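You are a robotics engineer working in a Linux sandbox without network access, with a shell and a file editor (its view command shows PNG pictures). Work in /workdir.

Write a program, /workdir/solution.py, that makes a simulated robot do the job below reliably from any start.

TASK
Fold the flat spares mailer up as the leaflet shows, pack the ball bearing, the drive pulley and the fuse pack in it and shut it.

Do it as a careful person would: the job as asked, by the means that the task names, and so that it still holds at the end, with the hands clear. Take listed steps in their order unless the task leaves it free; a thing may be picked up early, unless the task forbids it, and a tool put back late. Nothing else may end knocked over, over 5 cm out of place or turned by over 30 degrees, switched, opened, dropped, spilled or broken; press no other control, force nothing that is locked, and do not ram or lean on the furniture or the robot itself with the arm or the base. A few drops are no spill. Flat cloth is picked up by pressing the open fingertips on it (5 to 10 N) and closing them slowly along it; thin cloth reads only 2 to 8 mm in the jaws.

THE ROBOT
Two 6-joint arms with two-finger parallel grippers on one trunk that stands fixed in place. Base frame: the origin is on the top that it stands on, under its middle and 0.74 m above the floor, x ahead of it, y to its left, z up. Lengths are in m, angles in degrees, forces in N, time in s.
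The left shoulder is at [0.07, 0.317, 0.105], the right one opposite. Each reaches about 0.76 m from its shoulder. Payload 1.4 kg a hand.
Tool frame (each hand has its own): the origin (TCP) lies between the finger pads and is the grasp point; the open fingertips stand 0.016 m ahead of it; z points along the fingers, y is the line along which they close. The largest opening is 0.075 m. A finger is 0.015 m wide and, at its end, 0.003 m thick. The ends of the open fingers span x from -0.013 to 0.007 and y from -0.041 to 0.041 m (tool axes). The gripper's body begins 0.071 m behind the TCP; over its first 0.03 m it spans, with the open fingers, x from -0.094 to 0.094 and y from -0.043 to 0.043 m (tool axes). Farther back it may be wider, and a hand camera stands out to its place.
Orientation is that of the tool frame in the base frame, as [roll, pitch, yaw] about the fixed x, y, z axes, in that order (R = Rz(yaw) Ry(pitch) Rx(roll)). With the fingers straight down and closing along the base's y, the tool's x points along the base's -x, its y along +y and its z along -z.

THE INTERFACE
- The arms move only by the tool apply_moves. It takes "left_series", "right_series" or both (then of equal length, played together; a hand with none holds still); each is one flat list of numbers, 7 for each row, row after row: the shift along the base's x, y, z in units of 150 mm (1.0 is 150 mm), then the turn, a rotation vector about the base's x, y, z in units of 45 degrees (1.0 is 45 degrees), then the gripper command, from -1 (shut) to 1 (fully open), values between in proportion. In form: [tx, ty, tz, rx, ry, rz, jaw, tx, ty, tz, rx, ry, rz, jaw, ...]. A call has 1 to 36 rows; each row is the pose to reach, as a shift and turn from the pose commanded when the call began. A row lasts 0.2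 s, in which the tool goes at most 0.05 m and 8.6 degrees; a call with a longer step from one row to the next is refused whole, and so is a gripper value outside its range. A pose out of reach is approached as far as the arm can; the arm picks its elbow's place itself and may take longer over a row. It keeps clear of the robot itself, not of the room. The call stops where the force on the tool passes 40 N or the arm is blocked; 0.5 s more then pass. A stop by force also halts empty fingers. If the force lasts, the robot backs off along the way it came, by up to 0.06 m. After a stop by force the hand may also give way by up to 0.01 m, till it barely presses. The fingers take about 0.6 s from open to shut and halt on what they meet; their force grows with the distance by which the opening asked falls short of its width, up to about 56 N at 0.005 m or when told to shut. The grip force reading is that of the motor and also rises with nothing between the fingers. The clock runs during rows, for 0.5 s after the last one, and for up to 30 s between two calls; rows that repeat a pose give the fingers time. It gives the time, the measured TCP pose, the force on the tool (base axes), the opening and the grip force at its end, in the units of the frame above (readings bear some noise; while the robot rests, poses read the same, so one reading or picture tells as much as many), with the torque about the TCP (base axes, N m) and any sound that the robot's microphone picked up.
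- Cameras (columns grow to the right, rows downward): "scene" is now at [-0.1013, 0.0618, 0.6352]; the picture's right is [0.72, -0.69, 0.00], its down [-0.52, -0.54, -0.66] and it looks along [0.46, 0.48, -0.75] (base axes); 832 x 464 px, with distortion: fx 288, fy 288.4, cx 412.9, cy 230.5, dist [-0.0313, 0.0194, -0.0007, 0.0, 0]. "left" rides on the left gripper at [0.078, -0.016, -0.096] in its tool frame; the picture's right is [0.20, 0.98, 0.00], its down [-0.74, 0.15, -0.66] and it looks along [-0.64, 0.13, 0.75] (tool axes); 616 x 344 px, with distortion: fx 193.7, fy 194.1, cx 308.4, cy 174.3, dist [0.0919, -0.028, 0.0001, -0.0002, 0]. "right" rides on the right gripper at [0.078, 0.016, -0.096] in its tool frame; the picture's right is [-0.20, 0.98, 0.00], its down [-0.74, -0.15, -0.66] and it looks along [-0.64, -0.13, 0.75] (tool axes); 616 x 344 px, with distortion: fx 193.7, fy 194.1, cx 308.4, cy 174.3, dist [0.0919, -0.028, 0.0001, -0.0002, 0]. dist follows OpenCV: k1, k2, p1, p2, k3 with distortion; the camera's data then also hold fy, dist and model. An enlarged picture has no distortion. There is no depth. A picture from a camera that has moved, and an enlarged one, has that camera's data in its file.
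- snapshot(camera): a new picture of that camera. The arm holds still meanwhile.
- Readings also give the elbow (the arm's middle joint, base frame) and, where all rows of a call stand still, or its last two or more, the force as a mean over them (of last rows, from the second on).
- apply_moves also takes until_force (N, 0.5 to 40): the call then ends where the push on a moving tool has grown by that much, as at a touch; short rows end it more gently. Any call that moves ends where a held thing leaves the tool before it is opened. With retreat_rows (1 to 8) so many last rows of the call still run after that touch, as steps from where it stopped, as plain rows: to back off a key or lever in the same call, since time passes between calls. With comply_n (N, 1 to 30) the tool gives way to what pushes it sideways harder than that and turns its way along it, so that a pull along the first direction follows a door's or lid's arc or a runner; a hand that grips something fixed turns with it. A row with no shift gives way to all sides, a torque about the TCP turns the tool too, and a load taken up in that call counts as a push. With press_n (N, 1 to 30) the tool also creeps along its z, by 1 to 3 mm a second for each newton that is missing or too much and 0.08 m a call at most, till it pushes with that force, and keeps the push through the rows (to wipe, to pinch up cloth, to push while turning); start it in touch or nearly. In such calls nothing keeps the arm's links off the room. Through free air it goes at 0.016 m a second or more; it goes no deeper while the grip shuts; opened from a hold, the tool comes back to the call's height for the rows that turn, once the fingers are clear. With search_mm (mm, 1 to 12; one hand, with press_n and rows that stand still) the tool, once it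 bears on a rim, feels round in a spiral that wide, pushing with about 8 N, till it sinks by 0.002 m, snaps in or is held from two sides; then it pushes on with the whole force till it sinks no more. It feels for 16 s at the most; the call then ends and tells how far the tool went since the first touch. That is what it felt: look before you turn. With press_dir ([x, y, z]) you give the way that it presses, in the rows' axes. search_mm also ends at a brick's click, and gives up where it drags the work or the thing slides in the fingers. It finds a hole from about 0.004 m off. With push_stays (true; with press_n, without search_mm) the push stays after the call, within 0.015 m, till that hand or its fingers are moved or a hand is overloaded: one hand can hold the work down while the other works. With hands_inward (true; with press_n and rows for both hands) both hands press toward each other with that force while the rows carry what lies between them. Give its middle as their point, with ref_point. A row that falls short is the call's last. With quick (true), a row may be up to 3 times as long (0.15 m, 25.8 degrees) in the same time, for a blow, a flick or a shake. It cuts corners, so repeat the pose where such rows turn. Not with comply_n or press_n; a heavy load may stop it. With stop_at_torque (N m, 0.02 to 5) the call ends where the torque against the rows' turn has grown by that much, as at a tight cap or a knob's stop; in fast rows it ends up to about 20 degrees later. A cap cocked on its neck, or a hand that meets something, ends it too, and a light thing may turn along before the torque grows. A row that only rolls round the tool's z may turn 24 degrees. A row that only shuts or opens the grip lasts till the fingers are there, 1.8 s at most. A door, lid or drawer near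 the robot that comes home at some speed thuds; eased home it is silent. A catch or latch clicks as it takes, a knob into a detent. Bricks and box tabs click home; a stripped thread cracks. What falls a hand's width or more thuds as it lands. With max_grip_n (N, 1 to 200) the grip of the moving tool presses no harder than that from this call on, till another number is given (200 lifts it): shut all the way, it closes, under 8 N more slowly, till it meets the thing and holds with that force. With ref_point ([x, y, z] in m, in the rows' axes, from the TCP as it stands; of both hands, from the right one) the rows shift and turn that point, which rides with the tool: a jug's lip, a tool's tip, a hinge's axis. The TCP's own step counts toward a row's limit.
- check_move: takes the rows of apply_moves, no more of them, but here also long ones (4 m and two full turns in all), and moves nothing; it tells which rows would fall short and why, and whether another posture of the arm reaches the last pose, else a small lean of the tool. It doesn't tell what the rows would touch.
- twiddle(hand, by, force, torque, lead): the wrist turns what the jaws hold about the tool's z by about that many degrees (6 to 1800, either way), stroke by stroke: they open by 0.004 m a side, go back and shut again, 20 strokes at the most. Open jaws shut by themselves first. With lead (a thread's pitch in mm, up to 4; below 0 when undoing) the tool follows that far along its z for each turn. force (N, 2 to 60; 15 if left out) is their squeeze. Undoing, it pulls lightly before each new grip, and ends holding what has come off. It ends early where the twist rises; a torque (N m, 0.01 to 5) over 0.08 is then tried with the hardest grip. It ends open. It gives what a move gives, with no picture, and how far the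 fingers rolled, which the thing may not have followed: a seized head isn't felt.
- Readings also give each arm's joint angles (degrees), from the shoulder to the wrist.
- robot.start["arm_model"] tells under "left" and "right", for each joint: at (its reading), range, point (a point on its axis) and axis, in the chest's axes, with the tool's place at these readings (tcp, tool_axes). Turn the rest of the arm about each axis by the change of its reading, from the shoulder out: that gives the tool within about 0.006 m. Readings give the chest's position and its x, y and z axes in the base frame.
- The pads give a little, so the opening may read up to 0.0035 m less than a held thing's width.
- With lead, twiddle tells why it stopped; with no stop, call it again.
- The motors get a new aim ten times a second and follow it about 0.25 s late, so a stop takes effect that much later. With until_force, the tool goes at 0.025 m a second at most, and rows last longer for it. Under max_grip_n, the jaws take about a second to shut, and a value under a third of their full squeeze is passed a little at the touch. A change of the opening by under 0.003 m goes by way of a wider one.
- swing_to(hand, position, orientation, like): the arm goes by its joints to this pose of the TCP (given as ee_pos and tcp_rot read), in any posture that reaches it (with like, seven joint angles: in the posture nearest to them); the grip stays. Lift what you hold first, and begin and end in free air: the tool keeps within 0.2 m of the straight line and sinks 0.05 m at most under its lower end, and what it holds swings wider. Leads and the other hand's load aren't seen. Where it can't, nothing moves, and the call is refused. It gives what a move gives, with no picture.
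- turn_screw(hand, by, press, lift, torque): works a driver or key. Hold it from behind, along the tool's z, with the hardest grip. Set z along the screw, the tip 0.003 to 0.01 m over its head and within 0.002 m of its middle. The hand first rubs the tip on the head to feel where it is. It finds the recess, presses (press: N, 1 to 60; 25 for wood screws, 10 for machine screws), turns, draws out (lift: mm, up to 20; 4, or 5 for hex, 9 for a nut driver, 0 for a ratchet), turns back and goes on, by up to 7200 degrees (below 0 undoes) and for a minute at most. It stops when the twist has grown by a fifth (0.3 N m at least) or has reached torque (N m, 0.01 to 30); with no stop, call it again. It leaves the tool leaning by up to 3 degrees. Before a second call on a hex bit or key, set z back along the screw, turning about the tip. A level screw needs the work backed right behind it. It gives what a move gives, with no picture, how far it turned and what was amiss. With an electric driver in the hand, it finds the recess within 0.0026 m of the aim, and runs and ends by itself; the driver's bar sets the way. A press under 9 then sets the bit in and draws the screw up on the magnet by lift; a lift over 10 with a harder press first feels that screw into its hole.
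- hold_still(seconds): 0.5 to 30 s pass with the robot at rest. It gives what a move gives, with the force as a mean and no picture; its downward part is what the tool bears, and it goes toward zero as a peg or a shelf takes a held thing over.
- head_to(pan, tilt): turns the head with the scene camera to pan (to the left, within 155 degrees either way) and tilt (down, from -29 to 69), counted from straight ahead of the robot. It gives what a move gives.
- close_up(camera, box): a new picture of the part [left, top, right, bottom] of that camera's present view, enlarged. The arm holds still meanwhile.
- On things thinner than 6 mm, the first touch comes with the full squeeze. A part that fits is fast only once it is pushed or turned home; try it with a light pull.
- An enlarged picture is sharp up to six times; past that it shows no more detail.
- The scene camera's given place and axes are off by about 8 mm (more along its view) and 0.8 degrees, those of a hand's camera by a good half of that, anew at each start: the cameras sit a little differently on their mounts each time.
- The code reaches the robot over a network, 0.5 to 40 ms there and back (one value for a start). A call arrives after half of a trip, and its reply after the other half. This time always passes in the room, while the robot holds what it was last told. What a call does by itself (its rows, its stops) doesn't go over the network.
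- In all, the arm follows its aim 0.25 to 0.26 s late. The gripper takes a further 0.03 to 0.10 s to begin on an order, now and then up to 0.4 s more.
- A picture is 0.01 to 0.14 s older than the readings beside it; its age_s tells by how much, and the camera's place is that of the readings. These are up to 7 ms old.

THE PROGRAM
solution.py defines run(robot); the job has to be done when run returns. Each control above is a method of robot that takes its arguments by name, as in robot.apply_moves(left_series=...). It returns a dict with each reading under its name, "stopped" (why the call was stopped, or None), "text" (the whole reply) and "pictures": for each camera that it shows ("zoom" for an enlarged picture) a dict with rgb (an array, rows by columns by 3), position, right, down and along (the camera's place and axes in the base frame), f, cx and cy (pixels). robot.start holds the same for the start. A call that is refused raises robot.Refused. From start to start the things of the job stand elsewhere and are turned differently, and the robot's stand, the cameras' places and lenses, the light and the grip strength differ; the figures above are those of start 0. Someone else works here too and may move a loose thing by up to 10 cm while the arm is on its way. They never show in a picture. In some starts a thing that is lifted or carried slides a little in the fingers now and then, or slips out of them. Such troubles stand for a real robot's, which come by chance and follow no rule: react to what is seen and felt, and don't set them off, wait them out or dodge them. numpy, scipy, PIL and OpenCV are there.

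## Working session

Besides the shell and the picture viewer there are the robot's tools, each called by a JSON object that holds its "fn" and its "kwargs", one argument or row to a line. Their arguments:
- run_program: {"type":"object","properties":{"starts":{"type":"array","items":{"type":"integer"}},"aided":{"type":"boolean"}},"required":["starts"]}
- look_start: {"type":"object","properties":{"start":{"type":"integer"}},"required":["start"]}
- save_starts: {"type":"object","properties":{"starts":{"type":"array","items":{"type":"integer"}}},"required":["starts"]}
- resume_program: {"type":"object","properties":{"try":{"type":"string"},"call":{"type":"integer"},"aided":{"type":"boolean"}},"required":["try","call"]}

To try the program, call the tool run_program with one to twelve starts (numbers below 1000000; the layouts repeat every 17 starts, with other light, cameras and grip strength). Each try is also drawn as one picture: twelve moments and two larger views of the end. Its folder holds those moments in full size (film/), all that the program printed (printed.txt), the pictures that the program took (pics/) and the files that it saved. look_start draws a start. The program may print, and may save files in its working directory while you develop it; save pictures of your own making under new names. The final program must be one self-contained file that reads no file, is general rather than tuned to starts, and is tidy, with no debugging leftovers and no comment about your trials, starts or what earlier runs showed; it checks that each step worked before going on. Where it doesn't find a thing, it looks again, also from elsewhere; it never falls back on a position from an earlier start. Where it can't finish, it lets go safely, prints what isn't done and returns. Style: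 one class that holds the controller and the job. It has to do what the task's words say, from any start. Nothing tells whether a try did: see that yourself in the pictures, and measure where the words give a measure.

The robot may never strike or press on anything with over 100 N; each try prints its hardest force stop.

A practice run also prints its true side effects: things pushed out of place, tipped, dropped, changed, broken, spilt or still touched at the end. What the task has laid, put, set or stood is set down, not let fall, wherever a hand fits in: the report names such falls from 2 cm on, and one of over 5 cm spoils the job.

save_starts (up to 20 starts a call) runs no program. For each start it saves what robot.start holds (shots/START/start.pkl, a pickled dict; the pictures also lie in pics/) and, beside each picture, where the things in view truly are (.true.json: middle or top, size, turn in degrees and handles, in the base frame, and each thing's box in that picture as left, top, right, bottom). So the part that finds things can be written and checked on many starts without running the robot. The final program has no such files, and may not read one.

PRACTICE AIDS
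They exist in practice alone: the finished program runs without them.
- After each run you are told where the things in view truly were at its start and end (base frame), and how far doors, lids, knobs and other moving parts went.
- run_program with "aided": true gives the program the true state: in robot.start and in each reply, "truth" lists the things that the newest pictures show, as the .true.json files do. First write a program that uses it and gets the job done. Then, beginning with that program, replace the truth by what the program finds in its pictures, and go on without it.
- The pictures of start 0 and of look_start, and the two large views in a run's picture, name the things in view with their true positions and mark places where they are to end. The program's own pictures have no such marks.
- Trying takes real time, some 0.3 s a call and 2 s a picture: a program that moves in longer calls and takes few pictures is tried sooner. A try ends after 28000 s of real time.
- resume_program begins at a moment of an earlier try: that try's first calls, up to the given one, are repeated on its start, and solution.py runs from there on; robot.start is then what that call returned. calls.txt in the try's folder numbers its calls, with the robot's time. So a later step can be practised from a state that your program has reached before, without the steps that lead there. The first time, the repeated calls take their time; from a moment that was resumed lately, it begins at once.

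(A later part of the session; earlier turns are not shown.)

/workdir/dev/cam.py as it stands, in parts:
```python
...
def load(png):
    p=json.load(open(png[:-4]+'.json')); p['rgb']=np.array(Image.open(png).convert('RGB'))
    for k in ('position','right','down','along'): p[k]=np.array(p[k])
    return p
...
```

```bash
cd /workdir && cat dev/lib.py && cat dev/mk.py && cat dev/cam.py && cat dev/fit.py
```

```text
import numpy as np, json, pickle, cv2, time
from scipy.spatial.transform import Rotation as Ro, Slerp
np.set_printoptions(precision=4,suppress=True,linewidth=200)
HANDS=('left','right'); SG={'left':1,'right':-1}
def rx(a):
    a=np.radians(a);c,s=np.cos(a),np.sin(a);return np.array([[1,0,0],[0,c,-s],[0,s,c]])
def ry(a):
    a=np.radians(a);c,s=np.cos(a),np.sin(a);return np.array([[c,0,s],[0,1,0],[-s,0,c]])
def rz(a):
    a=np.radians(a);c,s=np.cos(a),np.sin(a);return np.array([[c,-s,0],[s,c,0],[0,0,1]])
def V(*a): return np.array(a,float)
def unit(v): v=np.asarray(v,float); return v/np.linalg.norm(v)
T0=np.array([[0,0,1.],[0,1,0],[-1,0,0]])
LO=V(-148,-88,2,-88,-88,-118); HI=V(148,118,175,88,88,118)
def fk(h,q,chain=False):
    R=rz(q[0]);p=V(0.06,0.3*SG[h],0.105)+R@V(0.02,0,0);C=[p]
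    R=R@ry(q[1]);p=p+R@V(0,0,0.264);C.append(p)
    R=R@ry(q[2]-90);p=p+R@V(0.245,0,0.06);C.append(p)
    R=R@ry(q[3]);p=p+R@V(0.074,0,0);C.append(p)
    R=R@rz(q[4])@rx(q[5]);p=p+R@V(0.1663,0,-0.044)
    return (p,R@T0,C) if chain else (p,R@T0)
def ik(h,p,Rt):
    R=Rt@T0.T; w=p-R@V(0.1663,0,-0.044)-V(0.06,0.3*SG[h],0.105)
    q1=np.degrees(np.arctan2(w[1],w[0])); M=rz(-q1)@R
    q5=np.degrees(np.arcsin(np.clip(M[1,0],-1,1))); pit=np.arctan2(-M[2,0],M[0,0]); q6=np.degrees(np.arctan2(-M[1,2],M[1,1]))
    r=np.hypot(w[0],w[1])-0.02-0.074*np.cos(pit); z=w[2]+0.074*np.sin(pit)
    a,b=0.264,np.hypot(0.245,0.06); d=np.hypot(r,z)
    if d>a+b-1e-3: return None
    q2=np.arctan2(r,z)-np.arccos(np.clip((a*a+d*d-b*b)/(2*a*d),-1,1))
    q3=np.pi-np.arccos(np.clip((a*a+b*b-d*d)/(2*a*b),-1,1))+np.arctan2(0.06,0.245)
    q2,q3=np.degrees([q2,q3])
    return V(q1,q2,q3,np.degrees(pit)-q2-q3+90,q5,q6)
def margin(h,p,R):
    q=ik(h,p,R)
    return -99 if q is None else min((q-LO).min(),(HI-q).min())
def readq(h,r):
    j=r[h+'_joint angles'];s=SG[h]
    return V(-s*j[0],j[1],j[3],j[4],s*(j[5]-90),-s*j[6])
DOWN=np.diag([-1.,1,-1])
def ori(az,tilt=0,roll=0):
    "fingers point down, tipped by tilt toward azimuth az; camera below"
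    return rz(az)@ry(-tilt)@DOWN@rz(roll)
def ang(A,B): return np.degrees(Ro.from_matrix(A@B.T).magnitude())
class Bot:
    def __init__(s,robot,cmd=None):
        s.robot=robot;s.r=robot.start;s.n=0;s.T={}
        s.cmd={h:s.pose(h) for h in HANDS}; s.jaw={h:s.r[h+'_opening'] for h in HANDS}
        s.upd(s.r)
        if cmd is not None:
            s.cmd={h:(V(*cmd[h][0]),Ro.from_rotvec(cmd[h][1]).as_matrix()) for h in HANDS}; s.jaw={h:cmd[h][2] for h in HANDS}; s.n=cmd['n']
    def upd(s,r):
        if 'left_ee_pos' in r: s.r=r
        for t in r.get('truth') or []: s.T[t['name'].replace('flat spares mailer ','')]=t
    def call(s,name,**k):
        r=getattr(s.robot,name)(**k); s.n+=1; s.upd(r); s.log(); return r
    def log(s):
        with open('cmd.jsonl','a') as f: f.write(json.dumps({'n':s.n,**{h:[s.cmd[h][0].tolist(),Ro.from_matrix(s.cmd[h][1]).as_rotvec().tolist(),s.jaw[h]] for h in HANDS},'r':{k:v for k,v in s.r.items() if k not in('pictures','text','truth')},'T':s.T})+'\n')
    def pose(s,h): return V(*s.r[h+'_ee_pos']),Ro.from_euler('xyz',s.r[h+'_tcp_rot'],degrees=True).as_matrix()
    def rows(s,h,wps,v,w):
        p,R=s.cmd[h];j=s.jaw[h];out=[]
        for wp in wps:
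            p1=p if wp[0] is None else np.asarray(wp[0],float);R1=R if len(wp)<2 or wp[1] is None else wp[1];j1=j if len(wp)<3 or wp[2] is None else wp[2]
            rv=Ro.from_matrix(R1@R.T).as_rotvec()
            n=max(1,int(np.ceil(max(np.linalg.norm(p1-p)/(v*0.2),np.degrees(np.linalg.norm(rv))/(w*0.2),abs(j1-j)/0.03))))
            if len(wp)>3:n=wp[3]
            for i in range(1,n+1): out.append((p+(p1-p)*i/n,Ro.from_rotvec(rv*i/n).as_matrix()@R,j+(j1-j)*i/n))
            p,R,j=p1,R1,j1
        return out
    def jrows(s,h,p,R,j=None):
        q0=ik(h,*s.cmd[h]);q1=ik(h,p,R);n=2
        j=s.jaw[h] if j is None else j
        while True:
            P=[s.cmd[h]]+[fk(h,q0+(q1-q0)*i/n) for i in range(1,n+1)]
            if all(np.linalg.norm(a[0]-b[0])<0.04 and ang(a[1],b[1])<8 for a,b in zip(P,P[1:])): break
            n+=1
        return [(a,b,j,1) for a,b in P[1:]]
    def go(s,left=None,right=None,v=0.15,w=38,**k):
        R={h:s.rows(h,x,v,w) for h,x in (('left',left),('right',right)) if x}
        n=max(map(len,R.values()))
        for h in R:
            R[h]+=[R[h][-1]]*(n-len(R[h]))
            m=[margin(h,a[0],a[1]) for a in R[h]]
            if min(m)<1: i=int(np.argmin(m));print('  !! margin',h,round(min(m),1),i,ik(h,*R[h][i][:2]))
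        for i in range(0,n,36):
            a={}
            for h in R:
                p0,R0=s.cmd[h]
                a[h+'_series']=[float(x) for p,Rr,j in R[h][i:i+36] for x in (*((p-p0)/0.15),*(np.degrees(Ro.from_matrix(Rr@R0.T).as_rotvec())/45),np.clip(j/0.0375-1,-1,1))]
                p,Rr,j=R[h][i:i+36][-1];s.cmd[h]=(p,Rr);s.jaw[h]=j
            r=s.call('apply_moves',**a,**k)
            for l in r['text'].split('\n'):
                if not l.startswith(('clock','left_','right_','chest','head','left joints','right joints','stops so far','stopped in')): print('  >>',l)
            if r['stopped']:
                print('  STOP',r['stopped'][:90])
                for h in R: s.cmd[h]=s.pose(h)
                s.log()
                break
        return r
    def st(s,tag='',hands=HANDS):
        o=f'[{s.n}] {tag} t={s.r["clock"]}'
        for h in hands:
            p,R=s.pose(h);o+=f' {h[0]}: p={np.round(p*1e3,1)} e={np.round((p-s.cmd[h][0])*1e3,1)} F={s.r[h+"_force"]} o={s.r[h+"_opening"]}'
        print(o)
    def ang(s,tag=''):
        m=s.T.get('flat spares mailer',{})
        print(f'[{s.n}] {tag}',m.get('centre'),m.get('yaw'),m.get('tilt'),{k:t['now'] for k,t in s.T.items() if 'now' in t and abs(t['now'])>0.5})
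    def snap(s,c='scene'): return s.call('snapshot',camera=c)['pictures'][c]
    def zoom(s,X,size=0.3,c='scene'):
        if not hasattr(s,'sc') or s.sc[0]!=s.r['head pan, tilt']: s.sc=(s.r['head pan, tilt'],s.snap())
        p=s.sc[1];d=np.asarray(X)-p['position'];z=d@p['along'];u=p['cx']+p['f']*(d@p['right'])/z;v=p['cy']+p['f']*(d@p['down'])/z
        hh=size/2*p['f']/z;ww=hh*832/464
        u=np.clip(u,ww,831-ww);v=np.clip(v,hh,463-hh)
        return s.call('close_up',camera=c,box=[int(u-ww),int(v-hh),int(u+ww),int(v+hh)])['pictures']['zoom']
CMD=None
KP=V(80,80,80,10,10,10);W=dict;FR=0.8*V(0.4,1.1,1.0,0.75,0.68,0.68); TIP=V(0,0,0.016)
class Bot2(Bot):
    "tip-based, friction compensated"
    def __init__(s,robot,cmd=None):
        s.qd={h:readq(h,robot.start) for h in HANDS};s.sd={h:np.zeros(6) for h in HANDS};s.bias={h:np.zeros(6) for h in HANDS}
        super().__init__(robot,cmd)
        if cmd:
            for h in HANDS: s.qd[h],s.sd[h],s.bias[h]=map(np.array,cmd['x'][h])
    def log(s):
        with open('cmd.jsonl','a') as f: f.write(json.dumps({'n':s.n,'x':{h:[s.qd[h].tolist(),s.sd[h].tolist(),s.bias[h].tolist()] for h in HANDS},**{h:[s.cmd[h][0].tolist(),Ro.from_matrix(s.cmd[h][1]).as_rotvec().tolist(),s.jaw[h]] for h in HANDS},'r':{k:v for k,v in s.r.items() if k not in('pictures','text','truth')},'T':s.T})+'\n')
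    def tip(s,h): p,R=s.pose(h);return p+R@TIP
    def des(s,h): p,R=fk(h,s.qd[h]);return p+R@TIP,R
    def mv(s,left=None,right=None,v=0.1,w=30,joint=False,**k):
        "wps: dict(p,R,j,F,n)"
        out={}
        for h,wps in (('left',left),('right',right)):
            if not wps: continue
            if isinstance(wps,dict): wps=[wps]
            p,R=s.des(h);j=s.jaw[h];F=s.bias[h][:3].copy();Q=[];q=s.qd[h]
            for wp in wps:
                p1,R1,j1,F1=wp.get('p',p),wp.get('R',R),wp.get('j',j),np.asarray(wp.get('F',F),float)
                rv=Ro.from_matrix(R1@R.T).as_rotvec();q1=ik(h,p1-R1@TIP,R1)
                n=max(wp.get('n',1),int(np.ceil(max(np.linalg.norm(p1-p)/(wp.get('v',v)*0.2),np.degrees(np.linalg.norm(rv))/(w*0.2),abs(j1-j)/0.03,np.linalg.norm((F1-F)*V(1,1,.4))/2,joint*abs(q1-q).max()/6))))
                for i in range(1,n+1):
                    t=i/n;Ri=Ro.from_rotvec(rv*t).as_matrix()@R
                    Q.append((q+(q1-q)*t if joint else ik(h,p+(p1-p)*t-Ri@TIP,Ri),j+(j1-j)*t,F+(F1-F)*t))
                p,R,j,F,q=p1,R1,j1,F1,q1
            out[h]=[]
            for q,j,F in Q:
                s.sd[h]=np.clip(s.sd[h]+np.clip((q-s.qd[h])/0.15,-1,1),-1,1);s.qd[h]=q;s.bias[h][:3]=F
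                out[h].append((*fk(h,q+FR*s.sd[h]+np.degrees(jac(h,q)[:3].T@F/KP)),j,1))
        r=s.go(**out,**k)
        if r['stopped']:
            for h in out: s.qd[h]=ik(h,*s.pose(h));s.sd[h]*=0;s.bias[h]*=0
            s.log()
        return r
    def D(s,x,y,z): return rz(s.yaw)@V(x,y,z)
    def frame(s,c,yaw): s.c=V(c[0],c[1],0);s.yaw=yaw
    def B(s,x,y,z): return s.c+rz(s.yaw)@V(x,y,z)/1e3
    def Bi(s,p): return rz(-s.yaw)@(p-s.c)*1e3
    def sb(s,tag='',hands=HANDS):
        o=f'[{s.n}] {tag}'
        for h in hands: o+=f' {h[0]}:{np.round(s.Bi(s.tip(h)),1)} F{np.round(rz(-s.yaw)@s.r[h+"_force"]).astype(int)}'
        m=s.T['flat spares mailer']
        o+=f' box{np.round(s.Bi(V(*m["centre"]))).astype(int)},{m["yaw"]:.0f},{m["tilt"]} '+' '.join(''.join(w[0] for w in k.split())+f'={t["now"]:.0f}' for k,t in sorted(s.T.items()) if 'now' in t and abs(t['now'])>0.5)
        print(o)
def jac(h,q,pt=TIP):
    p,R=fk(h,q);J=np.zeros((6,6))
    for i in range(6):
        p1,R1=fk(h,q+np.eye(6)[i]*0.01);J[:,i]=np.append(p1+R1@pt-p-R@pt,Ro.from_matrix(R1@R.T).as_rotvec())/np.radians(0.01)
    return J
import sys,json,glob
# mk.py exp.py [try call]
s=open('/workdir/dev/lib.py').read()
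if len(sys.argv)>2:
    d=glob.glob(f'/workdir/runs/{sys.argv[2]}*')[0]
    c=[json.loads(l) for l in open(d+'/cmd.jsonl')]
    c=[x for x in c if x['n']==int(sys.argv[3])][-1]; c.pop('r');c.pop('T')
    s+=f'CMD={c!r}\n'
open('/workdir/solution.py','w').write(s+open(sys.argv[1]).read())
import numpy as np, cv2, json, pickle
from PIL import Image
def load(png):
    p=json.load(open(png[:-4]+'.json')); p['rgb']=np.array(Image.open(png).convert('RGB'))
    for k in ('position','right','down','along'): p[k]=np.array(p[k])
    return p
def proj(p,X):
    X=np.asarray(X,float); d=X-p['position']
    z=d@p['along']; z=np.where(z<1e-3,1e-3,z); x=d@p['right']/z; y=d@p['down']/z
    if 'dist' in p:
        k1,k2,p1,p2,k3=p['dist']; r=np.minimum(x*x+y*y,4); s=1+k1*r+k2*r*r
        x,y=x*s+2*p1*x*y+p2*(r+2*x*x), y*s+p1*(r+2*y*y)+2*p2*x*y
    return np.stack([p['cx']+p['f']*x,p['cy']+p.get('fy',p['f'])*y],-1)
def ortho(p,x0=-0.4,x1=0.8,y0=-0.9,y1=0.9,res=0.003,z=0):
    xs=np.arange(x1,x0,-res); ys=np.arange(y1,y0,-res)
    X,Y=np.meshgrid(xs,ys,indexing='ij')
    uv=proj(p,np.stack([X,Y,np.full_like(X,z)],-1)).astype(np.float32)
    return cv2.remap(p['rgb'],uv[...,0],uv[...,1],cv2.INTER_LINEAR)
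from cam import *
from lib import *
from scipy.optimize import least_squares
from scipy.ndimage import map_coordinates
HALF=[(0,-168.4),(33,-168.4),(34.6,-171.2),(66,-171.2),(67.6,-168.4),(86.2,-168.4),(89.1,-124.7),(128,-124.7),(138.1,-105.5),(138.1,-66),(139.7,-66),(139.7,66),(138.1,66),(138.1,100.3),(128,119.6),(95.3,119.6),(94.5,123.9),(103,129.3),(112,140.5),(127.2,166.3),(127.2,222.3),(87.8,237.7),(87.5,245.2),(82.4,245.2),(70.5,285),(0,285)]
OUT=np.array(HALF+[(-x,y) for x,y in HALF[::-1]][1:-1])/1e3
def samples(step=0.005):
    P=[];N=[]
    for a,b in zip(OUT,np.roll(OUT,-1,0)):
        L=np.linalg.norm(b-a);n=int(L/step)
        if n<2: continue
        t=(b-a)/L
        for i in range(n): P.append([*(a+(b-a)*(i+.5)/n),0.0032]);N.append([t[1],-t[0],0])
    return np.array(P),np.array(N)
def card(rgb):
    f=rgb.astype(np.float32);return f[...,0]-f[...,2]
def fit(p,c,yaw,about,ranges=(30,20,12,6,4,3)):
    P,N=samples();P=P@rz(yaw).T+c;N=N@rz(yaw).T;Tn=np.cross([0,0,1],N);S=cv2.GaussianBlur(card(p['rgb']),(0,0),0.8);G=p['rgb'].mean(-1);x=np.zeros(6)
    f=lambda x,P:proj(p,(P-about-x[:3])@Ro.from_rotvec(x[3:]).as_matrix()+about)
    for rg in ranges:
        u=f(x,P);t=f(x,P+1e-3*Tn)-u;n=np.stack([t[:,1],-t[:,0]],-1);n/=np.linalg.norm(n,axis=1)[:,None]+1e-9;n*=np.sign(((f(x,P+1e-3*N)-u)*n).sum(1))[:,None]
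        s=np.arange(-rg-2,rg+2.01,.25);q=u[:,None]+s[None,:,None]*n[:,None];v=map_coordinates(S,[q[...,1],q[...,0]],order=1,mode='nearest')
        g=v[:,:-8]-v[:,8:];k=g.argmax(1);d=s[4:-4][k];e=u+d[:,None]*n
        gi,go=[map_coordinates(G,(e+a*n).T[::-1],order=1) for a in(-4,5)]
        ok=(g.max(1)>14)&(u[:,0]>3)&(u[:,1]>3)&(u[:,0]<S.shape[1]-4)&(u[:,1]<S.shape[0]-4)&(go>0.6*gi)&((P-p['position'])@p['along']>0.02)
        r=least_squares(lambda x:np.append(((f(x,P[ok])-e[ok])*n[ok]).sum(1),x/V(.02,.02,.02,.1,.1,.1)),x,loss='cauchy',f_scale=rg/6,x_scale=0.01);x=r.x
    return x,ok.sum(),np.median(np.abs(r.fun)),f(x,P)
```

```bash
cd /workdir && cat dev/cal1.py dev/cal2.py dev/e5.py dev/e4.py; ls runs/005_start11 runs/005_start11/pics | head -80; cat start0/pics/000_left.json; python3 -c "
import pickle;d=pickle.load(open('shots/0/start.pkl','rb'));print(d.keys());print(d['arm_model'])"
```

```text
import sys,glob; sys.path.insert(0,'dev')
from fit import *
import os
TP=json.load(open('dev/true_poses.json'))
np.set_printoptions(precision=2)
if not os.path.exists('dev/cal1.pkl'):
  D={}
  for s in (11,4,10):
    c=V(*TP[s][:2],0);yaw=TP[s][2]
    L=[json.loads(l) for l in open(f'runs/005_start{s}/cmd.jsonl')]
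    for h,n0 in (('left',11),('right',54)):
        D[s,h]=[]
        for i,f in enumerate(sorted(glob.glob(f'runs/005_start{s}/pics/*{h}.png'))[1:]):
            p=load(f);l=[l for l in L if l['n']==n0+3*i][0];r=l['r'];tcp=V(*r[h+'_ee_pos']);R=Ro.from_euler('xyz',r[h+'_tcp_rot'],degrees=True).as_matrix();q=ik(h,tcp,R)
            x,n,e,u=fit(p,c,yaw,tcp);dq=q-ik(h,V(*l[h][0]),Ro.from_rotvec(l[h][1]).as_matrix())
            D[s,h].append((q,dq,tcp+x[:3],Ro.from_rotvec(x[3:]).as_matrix()@R,n))
  pickle.dump(D,open('dev/cal1.pkl','wb'))
D=pickle.load(open('dev/cal1.pkl','rb'))
def grav(h,q):
    def U(q):
        p,R,C=fk(h,q,True);return 9.81*(1.4*(C[0][2]+C[1][2])/2+1.0*(C[1][2]+C[2][2])/2+0.45*(C[2][2]*.2+.8*C[3][2])+1.0*(p+R@V(-0.044,0,-0.11))[2])
    return np.array([-(U(q+d*0.01)-U(q-d*0.01))/np.radians(0.02) for d in np.eye(6)])
if __name__=='__main__':
 for k,d in D.items():
    h=k[1];G=[grav(h,a[0]) for a in d]
    for mode in ('off','flex','bl_dir','bl_grav','gain'):
        def res(x):
            o=[]
            for (q,dq,p,R,n),g in zip(d,G):
                ex={'off':0,'flex':g/V(1,5,5,1,1,1),'bl_dir':np.tanh(dq*5),'bl_grav':np.where(np.arange(6)==0,np.tanh(dq*5),np.tanh(g*30)+(np.arange(6)==5)*np.tanh(dq*5)),'gain':(q-np.mean([a[0] for a in d],0))/50}[mode]
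                pp,RR=fk(h,q+x[:6]+x[12:]*ex);pp=pp+RR@x[6:9]/1e3;RR=RR@Ro.from_rotvec(np.radians(x[9:12])).as_matrix()
                o+=[*(pp-p)*1e3,*np.degrees(Ro.from_matrix(RR@R.T).as_rotvec())*3]
            return np.append(o,x/np.repeat([3,3,5,.5,1,1],3))
        r=least_squares(res,np.zeros(18),loss='soft_l1');e=r.fun[:-18].reshape(-1,6)
        print(k,mode,np.sqrt((e**2).mean(0))/[1,1,1,3,3,3],r.x[:9] if mode=='off' else r.x[12:])
from cal1 import *
for k,d in D.items():
    h=k[1];G=[grav(h,a[0]) for a in d]
    for mode in ('t','tr','tf'):
        def res(x):
            o=[]
            for (q,dq,p,R,n),g in zip(d,G):
                ex=np.tanh(dq*5)*V(.23,0,0,0,0,0)+x[18]*np.tanh(g*30)+(x[19:22]@np.eye(6)[1:4])*g*(mode=='tf')
                pp,RR=fk(h,q+x[:6]+ex);pp=pp+RR@x[6:9]/1e3;RR=RR@Ro.from_rotvec(np.radians(x[9:12])).as_matrix()
                if mode=='tr':
                    Rb=Ro.from_rotvec(np.radians(x[15:18])).as_matrix();o0=V(0.06,.3*SG[h],0);pp=Rb@(pp-o0)+o0;RR=Rb@RR
                pp=pp+x[12:15]/1e3
                o+=[*(pp-p)*1e3,*np.degrees(Ro.from_matrix(RR@R.T).as_rotvec())*3]
            return np.append(o,.6*x/np.append(np.repeat([3,3,5,.5,20,1],3),[1,1,1,1]))
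        r=least_squares(res,np.zeros(22),loss='soft_l1');e=r.fun[:-22].reshape(-1,6)
        print(k,mode,np.sqrt((e**2).mean(0))/[1,1,1,3,3,3],r.x[:15] if mode=='t' else r.x[15:])
def run(robot):
    b=Bot2(robot,CMD);b.frame((0.255,0.202),95);B=b.B;D=b.D;yaw=b.yaw
    h='right';R=ori(yaw-10,50,-90);o=R@V(0,0.0375,0);o*=np.sign(o[2]);print(b.Bi(o+b.c))
    b.mv(right=[W(p=B(-160,0,30)+o,R=R),W(p=B(-150,0,6)+o,v=0.02)]);b.sb(0,[h])
    for x,z in ((-115,11),(-115,22),(-108,35),(-150,30),(-135,35),(-105,40),(-140,35),(-80,42),(-120,40),(-65,42),(-110,40),(-50,35),(-110,40),(-60,40),(-40,22),(-110,40)):
        if x==-135: o*=0
        b.mv(right=W(p=B(x,0,z)+o,j=0.075*(o[2]>0)),v=0.04);b.sb((x,z),['right'])
        if z in(22,):b.snap(h);b.snap()
    b.call('hold_still',seconds=3);b.sb()
    b.call('hold_still',seconds=10);b.sb()
def run(robot):
    b=Bot2(robot,CMD);m=b.T['flat spares mailer'];b.frame(m['centre'],m['yaw']);B=b.B;D=b.D;yaw=b.yaw
    R=ori(yaw,58,-90);j=0.075;o=R@V(0,j/2,0);o*=np.sign(o[2])
    b.mv(left=W(p=V(.3,.5,.12)))
    b.mv(left=W(p=B(50,-20,40),R=ori(yaw-120,10),j=0),right=W(p=B(-160,0,40)+o,R=R,j=j),joint=True);b.sb()
    b.mv(left=W(p=B(50,-20,10)),right=W(p=B(-160,0,10)+o));b.sb(b.Bi(o+b.c))
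    b.mv(left=W(p=B(50,-20,4),F=D(0,0,-20)),right=W(p=B(-160,0,-12)+o),v=0.02);b.sb()
    z0=b.Bi(b.tip('right')-o)[2]
    b.snap()
    for x in (-152,-144,-136,-128,-122):
        b.mv(right=W(p=B(x,0,z0-3)+o),v=0.02);b.sb(x,['right'])
        x0=b.Bi(b.tip('right')-o)[0]
        if x-x0>9: break
    for x,z in ((9,3),(9,8),(9,14),(12,20),(20,25),(33,30),(48,35),(58,35),(0,35)):
        b.mv(right=W(p=B(x0+x,0,z0+z)+o),v=0.04);b.sb((x,z),['right'])
        if z in(14,30): b.snap('right');b.snap()
runs/005_start11:
calls.txt
cmd.jsonl
film
film.png
pics
printed.txt
solution.py

runs/005_start11/pics:
000_left.json
000_left.png
000_right.json
000_right.png
000_scene.json
000_scene.png
003_scene.json
003_scene.png
004_zoom.json
004_zoom.png
005_zoom.json
005_zoom.png
006_zoom.json
006_zoom.png
007_zoom.json
007_zoom.png
008_zoom.json
008_zoom.png
009_zoom.json
009_zoom.png
010_zoom.json
010_zoom.png
012_left.json
012_left.png
013_zoom.json
013_zoom.png
016_left.json
016_left.png
017_zoom.json
017_zoom.png
019_left.json
019_left.png
020_zoom.json
020_zoom.png
023_left.json
023_left.png
024_zoom.json
024_zoom.png
026_left.json
026_left.png
027_zoom.json
027_zoom.png
029_left.json
029_left.png
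030_zoom.json
030_zoom.png
033_left.json
033_left.png
034_zoom.json
034_zoom.png
036_left.json
036_left.png
037_zoom.json
037_zoom.png
039_left.json
039_left.png
040_zoom.json
040_zoom.png
043_left.json
043_left.png
044_zoom.json
044_zoom.png
046_left.json
046_left.png
047_zoom.json
047_zoom.png
050_left.json
050_left.png
051_zoom.json
051_zoom.png
{"position": [0.0823, 0.5222, 0.2224], "right": [-0.2127, 0.9771, -0.0051], "down": [0.7475, 0.1661, 0.6432], "along": [0.6293, 0.1329, -0.7657], "f": 193.7, "cx": 308.4, "cy": 174.3, "fy": 194.1, "dist": [0.0919, -0.028, 0.0001, -0.0002, 0], "model": "radial", "age_s": 0.04}dict_keys(['stopped', 'text', 'clock', 'left_ee_pos', 'left_tcp_rot', 'left_force', 'left_moment', 'left_opening', 'left_grip_force', 'left_joint angles', 'left_elbow', 'right_ee_pos', 'right_tcp_rot', 'right_force', 'right_moment', 'right_opening', 'right_grip_force', 'right_joint angles', 'right_elbow', 'chest position', 'chest axes', 'head pan, tilt', 'pictures', 'arm_model'])
{'left': {'at': [-58.8, 1.98, 0.0, 102.79, 76.05, 90.53, -58.25], 'range': [[-148.0, 173.0], [-88.0, 118.0], [0.0, 0.0], [2.0, 175.0], [-88.0, 88.0], [2.0, 178.0], [-118.0, 118.0]], 'point': [[0.06, 0.3, -0.0409], [0.0704, 0.3171, 0.0], [0.0704, 0.3171, 0.0], [0.0751, 0.3249, 0.2639], [0.2057, 0.5406, 0.2594], [0.2256, 0.5735, 0.1848], [0.2046, 0.5395, 0.1501]], 'axis': [[0.0, 0.0, -1.0], [-0.8554, 0.518, 0.0], [0.0, 0.0, 0.0], [-0.8554, 0.518, 0.0], [-0.8554, 0.518, 0.0], [0.5179, 0.8553, -0.0144], [0.0154, 0.0075, 0.9999]], 'slides': [False, False, False, False, False, False, False], 'tcp': [0.1586, 0.5381, 0.0198], 'tool_axes': [[-0.9998, -0.0096, 0.0155], [-0.0097, 0.9999, -0.0074], [-0.0154, -0.0075, -0.9999]]}, 'right': {'at': [0.57, 24.88, 0.0, 73.75, 81.51, 89.43, 0.77], 'range':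 [[-148.0, 173.0], [-88.0, 118.0], [0.0, 0.0], [2.0, 175.0], [-88.0, 88.0], [2.0, 178.0], [-118.0, 118.0]], 'point': [[0.06, -0.3, -0.0409], [0.08, -0.2998, 0.0], [0.08, -0.2998, 0.0], [0.1911, -0.2987, 0.2395], [0.4423, -0.2961, 0.2621], [0.4816, -0.2958, 0.188], [0.442, -0.2958, 0.1528]], 'axis': [[0.0, 0.0, 1.0], [-0.01, 1.0, 0.0], [0.0, 0.0, 0.0], [-0.01, 1.0, 0.0], [-0.01, 1.0, 0.0], [-0.9999, -0.01, 0.0024], [-0.0025, 0.01, -0.9999]], 'slides': [False, False, False, False, False, False, False], 'tcp': [0.3977, -0.2944, 0.0219], 'tool_axes': [[-1.0, 0.0035, 0.0026], [0.0035, 0.9999, 0.01], [-0.0025, 0.01, -0.9999]]}}
```

View /workdir/start0/pics/000_scene.png

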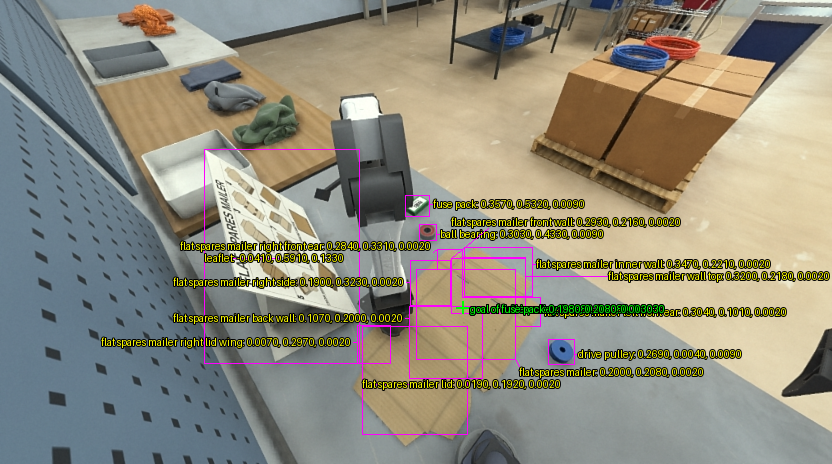

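```bash
cd /workdir && tail -22 runs/013_start2/solution.py | cut -c1-260; cat runs/013_start2/printed.txt | cut -c1-200; tail -16 runs/012_start2/solution.py | cut -c1-260; cat runs/012_start2/printed.txt | cut -c1-200; cat runs/010_start2/printed.txt | cut -c1-200 | head -20
```

```text
    def B(s,x,y,z): return s.c+rz(s.yaw)@V(x,y,z)/1e3
    def Bi(s,p): return rz(-s.yaw)@(p-s.c)*1e3
    def sb(s,tag='',hands=HANDS):
        o=f'[{s.n}] {tag}'
        for h in hands: o+=f' {h[0]}:{np.round(s.Bi(s.tip(h)),1)} F{np.round(rz(-s.yaw)@s.r[h+"_force"]).astype(int)}'
        m=s.T['flat spares mailer']
        o+=f' box{np.round(s.Bi(V(*m["centre"]))).astype(int)},{m["yaw"]:.0f},{m["tilt"]} '+' '.join(''.join(w[0] for w in k.split())+f'={t["now"]:.0f}' for k,t in sorted(s.T.items()) if 'now' in t and abs(t['now'])>0.5)
        print(o)
def jac(h,q,pt=TIP):
    p,R=fk(h,q);J=np.zeros((6,6))
    for i in range(6):
        p1,R1=fk(h,q+np.eye(6)[i]*0.01);J[:,i]=np.append(p1+R1@pt-p-R@pt,Ro.from_matrix(R1@R.T).as_rotvec())/np.radians(0.01)
    return J
CMD={'n': 26, 'x': {'left': [[-13.695416820096822, -7.754197081206552, 135.48864203266413, 42.49078792756599, -2.1207666789219677, 12.123219196832858], [-0.9999999999999408, 1.0, 1.0, -1.0, -1.0, -0.9999999999999645], [0.0, 0.0, -20.0, 0.0, 0.0, 0.0]], 'right'
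def run(robot):
    b=Bot2(robot,CMD);b.frame((0.254,0.2),94);B=b.B;D=b.D;yaw=b.yaw
    h='right';p0,R=b.des(h)
    for x,z,fx,fz in ((3,14,10,4),(6,18,10,3),(9,21,10,1),(12,24,8,-1),(16,26,6,-1),(28,26,3,0),(40,28,2,0),(50,32,2,0),(0,30,0,0),(50,32,2,0),(62,30,2,0),(10,30,0,0),(50,32,2,0),(74,23,2,-1),(10,34,0,0)):
        b.mv(right=W(p=p0+D(x,0,z)/1e3,F=D(fx,0,fz)),v=0.05);b.sb((x,z),['right'])
        if z in(24,23):b.call('close_up',camera=h,box=[270,80,470,192]);b.snap()
    b.call('hold_still',seconds=3);b.sb()
    b.call('hold_still',seconds=10);b.sb()
[27] (3, 14) r:[-69.4   0.7 139.4] F[ 1 -1 -1] box[ 2 -1  2],95,0 ls=11
[28] (6, 18) r:[-68.1   2.  143. ] F[-1  0 -3] box[ 2 -1  2],95,0 ls=11
[29] (9, 21) r:[-69.3   7.6 132.7] F[-4  2 -3] box[ 2 -1  2],95,0 ls=11
[30] (12, 24) r:[-76.4   9.6 114.5] F[-5  4 -1] box[ 2 -1  2],95,0 ls=11
[33] (16, 26) r:[-80.    7.4  94.1] F[-5  4 -1] box[ 2 -1  2],95,0 ls=11
[34] (28, 26) r:[-72.5   2.   92.4] F[-7  4  0] box[ 2 -1  2],95,0 ls=11
[35] (40, 28) r:[-63.5   0.3  91.5] F[-7  4  0] box[ 2 -1  2],95,0 ls=11
[36] (50, 32) r:[-53.5   0.8  95.4] F[-6  4 -1] box[ 2 -1  2],95,0 ls=11
[37] (0, 30) r:[-107.8   -3.    85. ] F[ 5 -3 -1] box[ 2 -1  2],95,0 ls=11
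[38] (50, 32) r:[-55.9   2.9  90.1] F[-6  3  1] box[ 2 -1  2],95,0 ls=11
[39] (62, 30) r:[-45.    2.   88.3] F[-6  3  1] box[ 2 -1  2],95,0 ls=11
[40] (10, 30) r:[-98.5  -4.7  83.9] F[ 6 -3  0] box[ 2 -1  2],95,0 ls=11
[41] (50, 32) r:[-55.3   3.7  90.6] F[-7  3  0] box[ 2 -1  2],95,0 ls=11
[42] (74, 23) r:[-36.7   4.9  70.8] F[-7  3  0] box[ 2 -1  2],95,0 ls=11
[45] (10, 34) r:[-98.2  -5.2  89.4] F[ 6 -3 -1] box[ 2 -1  2],95,0 ls=11
[46]  l:[ 53.2 -12.1   1.8] F[ 1 -1 24] r:[-99.9  -4.2  87. ] F[ 5 -3 -2] box[ 2 -1  2],95,0 ls=11
[47]  l:[ 53.2 -12.1   1.8] F[ 1 -1 23] r:[-100.4   -4.    86.7] F[ 3 -1 -1] box[ 2 -1  2],95,0 ls=11
        o+=f' box{np.round(s.Bi(V(*m["centre"]))).astype(int)},{m["yaw"]:.0f},{m["tilt"]} '+' '.join(''.join(w[0] for w in k.split())+f'={t["now"]:.0f}' for k,t in sorted(s.T.items()) if 'now' in t and abs(t['now'])>0.5)
        print(o)
def jac(h,q,pt=TIP):
    p,R=fk(h,q);J=np.zeros((6,6))
    for i in range(6):
        p1,R1=fk(h,q+np.eye(6)[i]*0.01);J[:,i]=np.append(p1+R1@pt-p-R@pt,Ro.from_matrix(R1@R.T).as_rotvec())/np.radians(0.01)
    return J
CMD={'n': 23, 'x': {'left': [[-13.695416820096822, -7.754197081206552, 135.48864203266413, 42.49078792756599, -2.1207666789219677, 12.123219196832858], [-0.9999999999999408, 1.0, 1.0, -1.0, -1.0, -0.9999999999999645], [0.0, 0.0, -20.0, 0.0, 0.0, 0.0]], 'right'
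def run(robot):
    b=Bot2(robot,CMD);b.frame((0.254,0.2),94);B=b.B;D=b.D;yaw=b.yaw
    h='right';p0,R=b.des(h)
    for x,z,fx,fz in ((0,3,10,4),(0,6,10,4),(1,10,8,4),(3,14,6,3),(8,16,4,2),(16,18,3,1),(28,22,2,1),(40,28,2,0),(50,32,2,0),(0,30,0,0),(50,32,2,0),(62,30,2,0),(10,30,0,0),(50,32,2,0),(72,24,2,-1),(10,34,0,0)):
        b.mv(right=W(p=p0+D(x,0,z)/1e3,F=D(fx,0,fz)),v=0.05);b.sb((x,z),['right'])
        if z in(10,16,24):b.call('close_up',camera=h,box=[270,80,470,192]);b.snap()
    b.call('hold_still',seconds=5);b.sb()
    b.call('hold_still',seconds=15);b.sb()
[24] (0, 3) r:[-107.    -5.2   54.4] F[-9  0 -5] box[1 0 2],95,0 ls=7
[25] (0, 6) r:[-106.4   -5.2   58.6] F[-9  0 -7] box[2 0 2],95,0 ls=12
[26] (1, 10) r:[-105.7   -4.9   62.4] F[-10   1  -8] box[ 2 -1  2],95,0 ls=16
[29] (3, 14) r:[-102.1   -4.4   67.1] F[-3  1 -7] box[ 2 -1  2],95,0 ls=2
[30] (8, 16) r:[-82.   -2.6  99.1] F[-3  2  1] box[ 2 -1  2],95,0 ls=2
[33] (16, 18) r:[-82.6   1.   83.5] F[-5  3 -1] box[ 2 -1  2],95,0 ls=2
[34] (28, 22) r:[-72.2  -0.5  85.1] F[-6  3  0] box[ 2 -1  2],95,0 ls=2
[35] (40, 28) r:[-65.    0.1  80.1] F[-7  3 -1] box[ 2 -1  2],95,0 ls=2
[36] (50, 32) r:[-54.    0.7  84.8] F[-6  3 -1] box[ 2 -1  2],95,0 ls=2
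[37] (0, 30) r:[-109.3   -3.9   73.3] F[ 5 -3 -1] box[ 2 -1  2],95,0 ls=2
[38] (50, 32) r:[-55.6   2.6  81.1] F[-6  2  1] box[ 2 -1  2],95,0 ls=2
[39] (62, 30) r:[-44.7   2.2  78.4] F[-6  4  1] box[ 2 -1  2],95,0 ls=2
[40] (10, 30) r:[-99.8  -5.   73.4] F[ 4 -4 -3] box[ 2 -1  2],95,0 ls=2
[41] (50, 32) r:[-56.6   2.   81.3] F[-5  2  1] box[ 2 -1  2],95,0 ls=2
[42] (72, 24) r:[-38.9   4.8  63. ] F[-6  2  1] box[ 2 -1  2],95,0 ls=2
[45] (10, 34) r:[-98.7  -3.7  79.4] F[ 6 -3 -2] box[ 2 -1  2],95,0 ls=2
[46]  l:[ 53.  -11.9   2. ] F[ 1 -1 24] r:[-100.4   -2.2   77.3] F[ 6 -3 -3] box[ 2 -1  2],95,0 ls=2
[47]  l:[ 53.  -11.9   2. ] F[ 0  0 24] r:[-101.8   -2.2   76.6] F[ 4 -2 -3] box[ 2 -1  2],95,0 ls=2
  !! margin right 0.3 29 [  50.2546   -3.523   144.1901  -10.336    36.6868 -117.6976]
[2]  l:[ 50.6 -18.   39.8] F[ 0 -5  3] r:[-144.7    0.5   64.3] F[ 4 -5  0] box[0 0 2],94,0 
  !! margin right 0.3 0 [  50.2546    0.0653  145.9637  -14.8178   36.6868 -117.6976]
[3] [19.872   0.     31.8018] l:[ 51.1 -12.    9.4] F[ 0 -1  3] r:[-142.2    2.2   43. ] F[-7  3 10] box[0 0 2],94,0 
  !! margin right 0.3 0 [  50.2546    4.7774  147.8684  -20.5545   36.6868 -117.6976]
[4]  l:[ 50.7 -11.8   2. ] F[ 0 -1 23] r:[-133.7   -3.    43.7] F[-9  2 13] box[0 0 2],94,0 
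[6] -152 r:[-130.4   -2.7   45. ] F[ 0 -1 -4] box[0 0 2],94,0 
[7] -144 r:[-123.2   -0.5   44.2] F[-7  4  3] box[0 0 2],94,0 
[8] -136 r:[-118.8   -1.6   44.2] F[-9  4  3] box[0 0 2],94,0 
[9] -128 r:[-112.1   -2.3   44.2] F[-11   5   6] box[0 0 2],94,0 
[10] -122 r:[-110.1   -2.6   44.6] F[-17   7  10] box[0 0 2],94,0 
[11] (9, 3) r:[-109.6   -3.3   44.4] F[-11   3   3] box[0 0 2],94,0 
[12] (9, 8) r:[-108.5   -3.2   45.3] F[-4  0 -3] box[0 0 2],94,0 
[13] (9, 14) r:[-104.3   -2.1   53.5] F[ 0  1 -5] box[0 0 2],94,0 
[16] (12, 20) r:[-100.1   -1.4   60.9] F[-1  0 -5] box[0 0 2],94,0 
[17] (20, 25) r:[-91.4   0.8  68.3] F[-6  3 -1] box[0 0 2],94,0 
[18] (33, 30) r:[-78.1   1.3  75.1] F[-6  4 -1] box[0 0 2],94,0 
[21] (48, 35) r:[-62.8   0.5  79.4] F[-7  4  0] box[0 0 2],94,0 
[22] (58, 35) r:[-52.8   1.2  78.8] F[-6  3  1] box[0 0 2],94,0 
[23] (0, 35) r:[-109.    -2.    77.4] F[ 6 -3 -2] box[0 0 2],94,0 
```

```bash
cd /workdir && cat dev/sheet.py; ls runs/003_start3/pics | grep png | tr '\n' ' '; ls runs/010_start2/pics runs/013_start2/pics| grep png | tr '\n' ' '; python3 dev/sheet.py view/a.png 3 600 runs/005_start4/pics/0{13,17,20,24,27,30,34,37,40}_zoom.png
```

```text
import sys
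from PIL import Image, ImageDraw
def sheet(files,out,cols=3,w=640):
    ims=[Image.open(f).convert('RGB') for f in files]
    h=int(w*ims[0].height/ims[0].width)
    rows=(len(ims)+cols-1)//cols
    S=Image.new('RGB',(cols*w,rows*h))
    for i,(im,f) in enumerate(zip(ims,files)):
        im=im.resize((w,h),Image.LANCZOS); ImageDraw.Draw(im).text((3,3),f[-32:],fill=(255,0,0))
        S.paste(im,((i%cols)*w,(i//cols)*h))
    S.save(out)
if __name__=='__main__':
    sheet(sys.argv[4:],sys.argv[1],int(sys.argv[2]),int(sys.argv[3]))
000_left.png 000_right.png 000_scene.png 005_scene.png 006_zoom.png 007_zoom.png 008_right.png 011_zoom.png 012_zoom.png 013_right.png 017_zoom.png 018_zoom.png 019_right.png 000_left.png 000_right.png 000_scene.png 006_scene.png 016_right.png 017_scene.png 021_right.png 022_scene.png 039_zoom.png 040_scene.png 053_zoom.png 054_scene.png 
```

View /workdir/view/a.png

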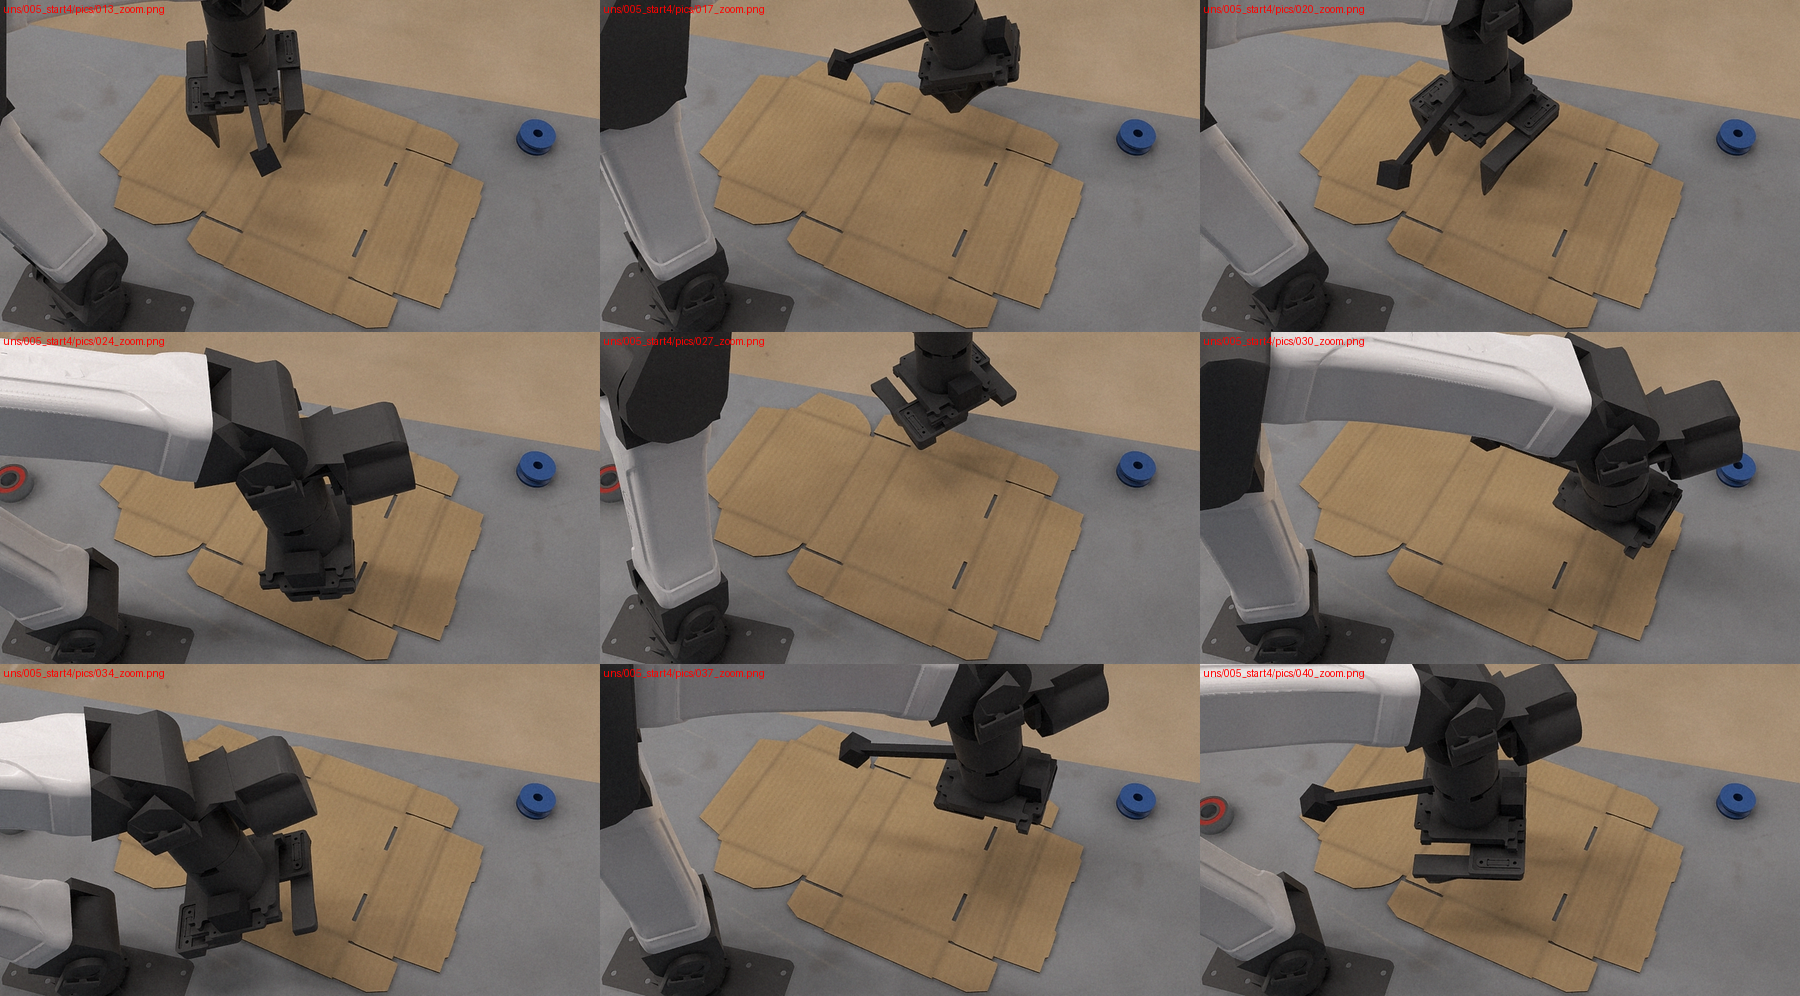

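```bash
cd /workdir && python3 dev/sheet.py view/a.png 3 616 runs/005_start4/pics/0{12,16,19,23}_left.png runs/013_start2/pics/0{39,53}_zoom.png
```

```text
(no output)
```

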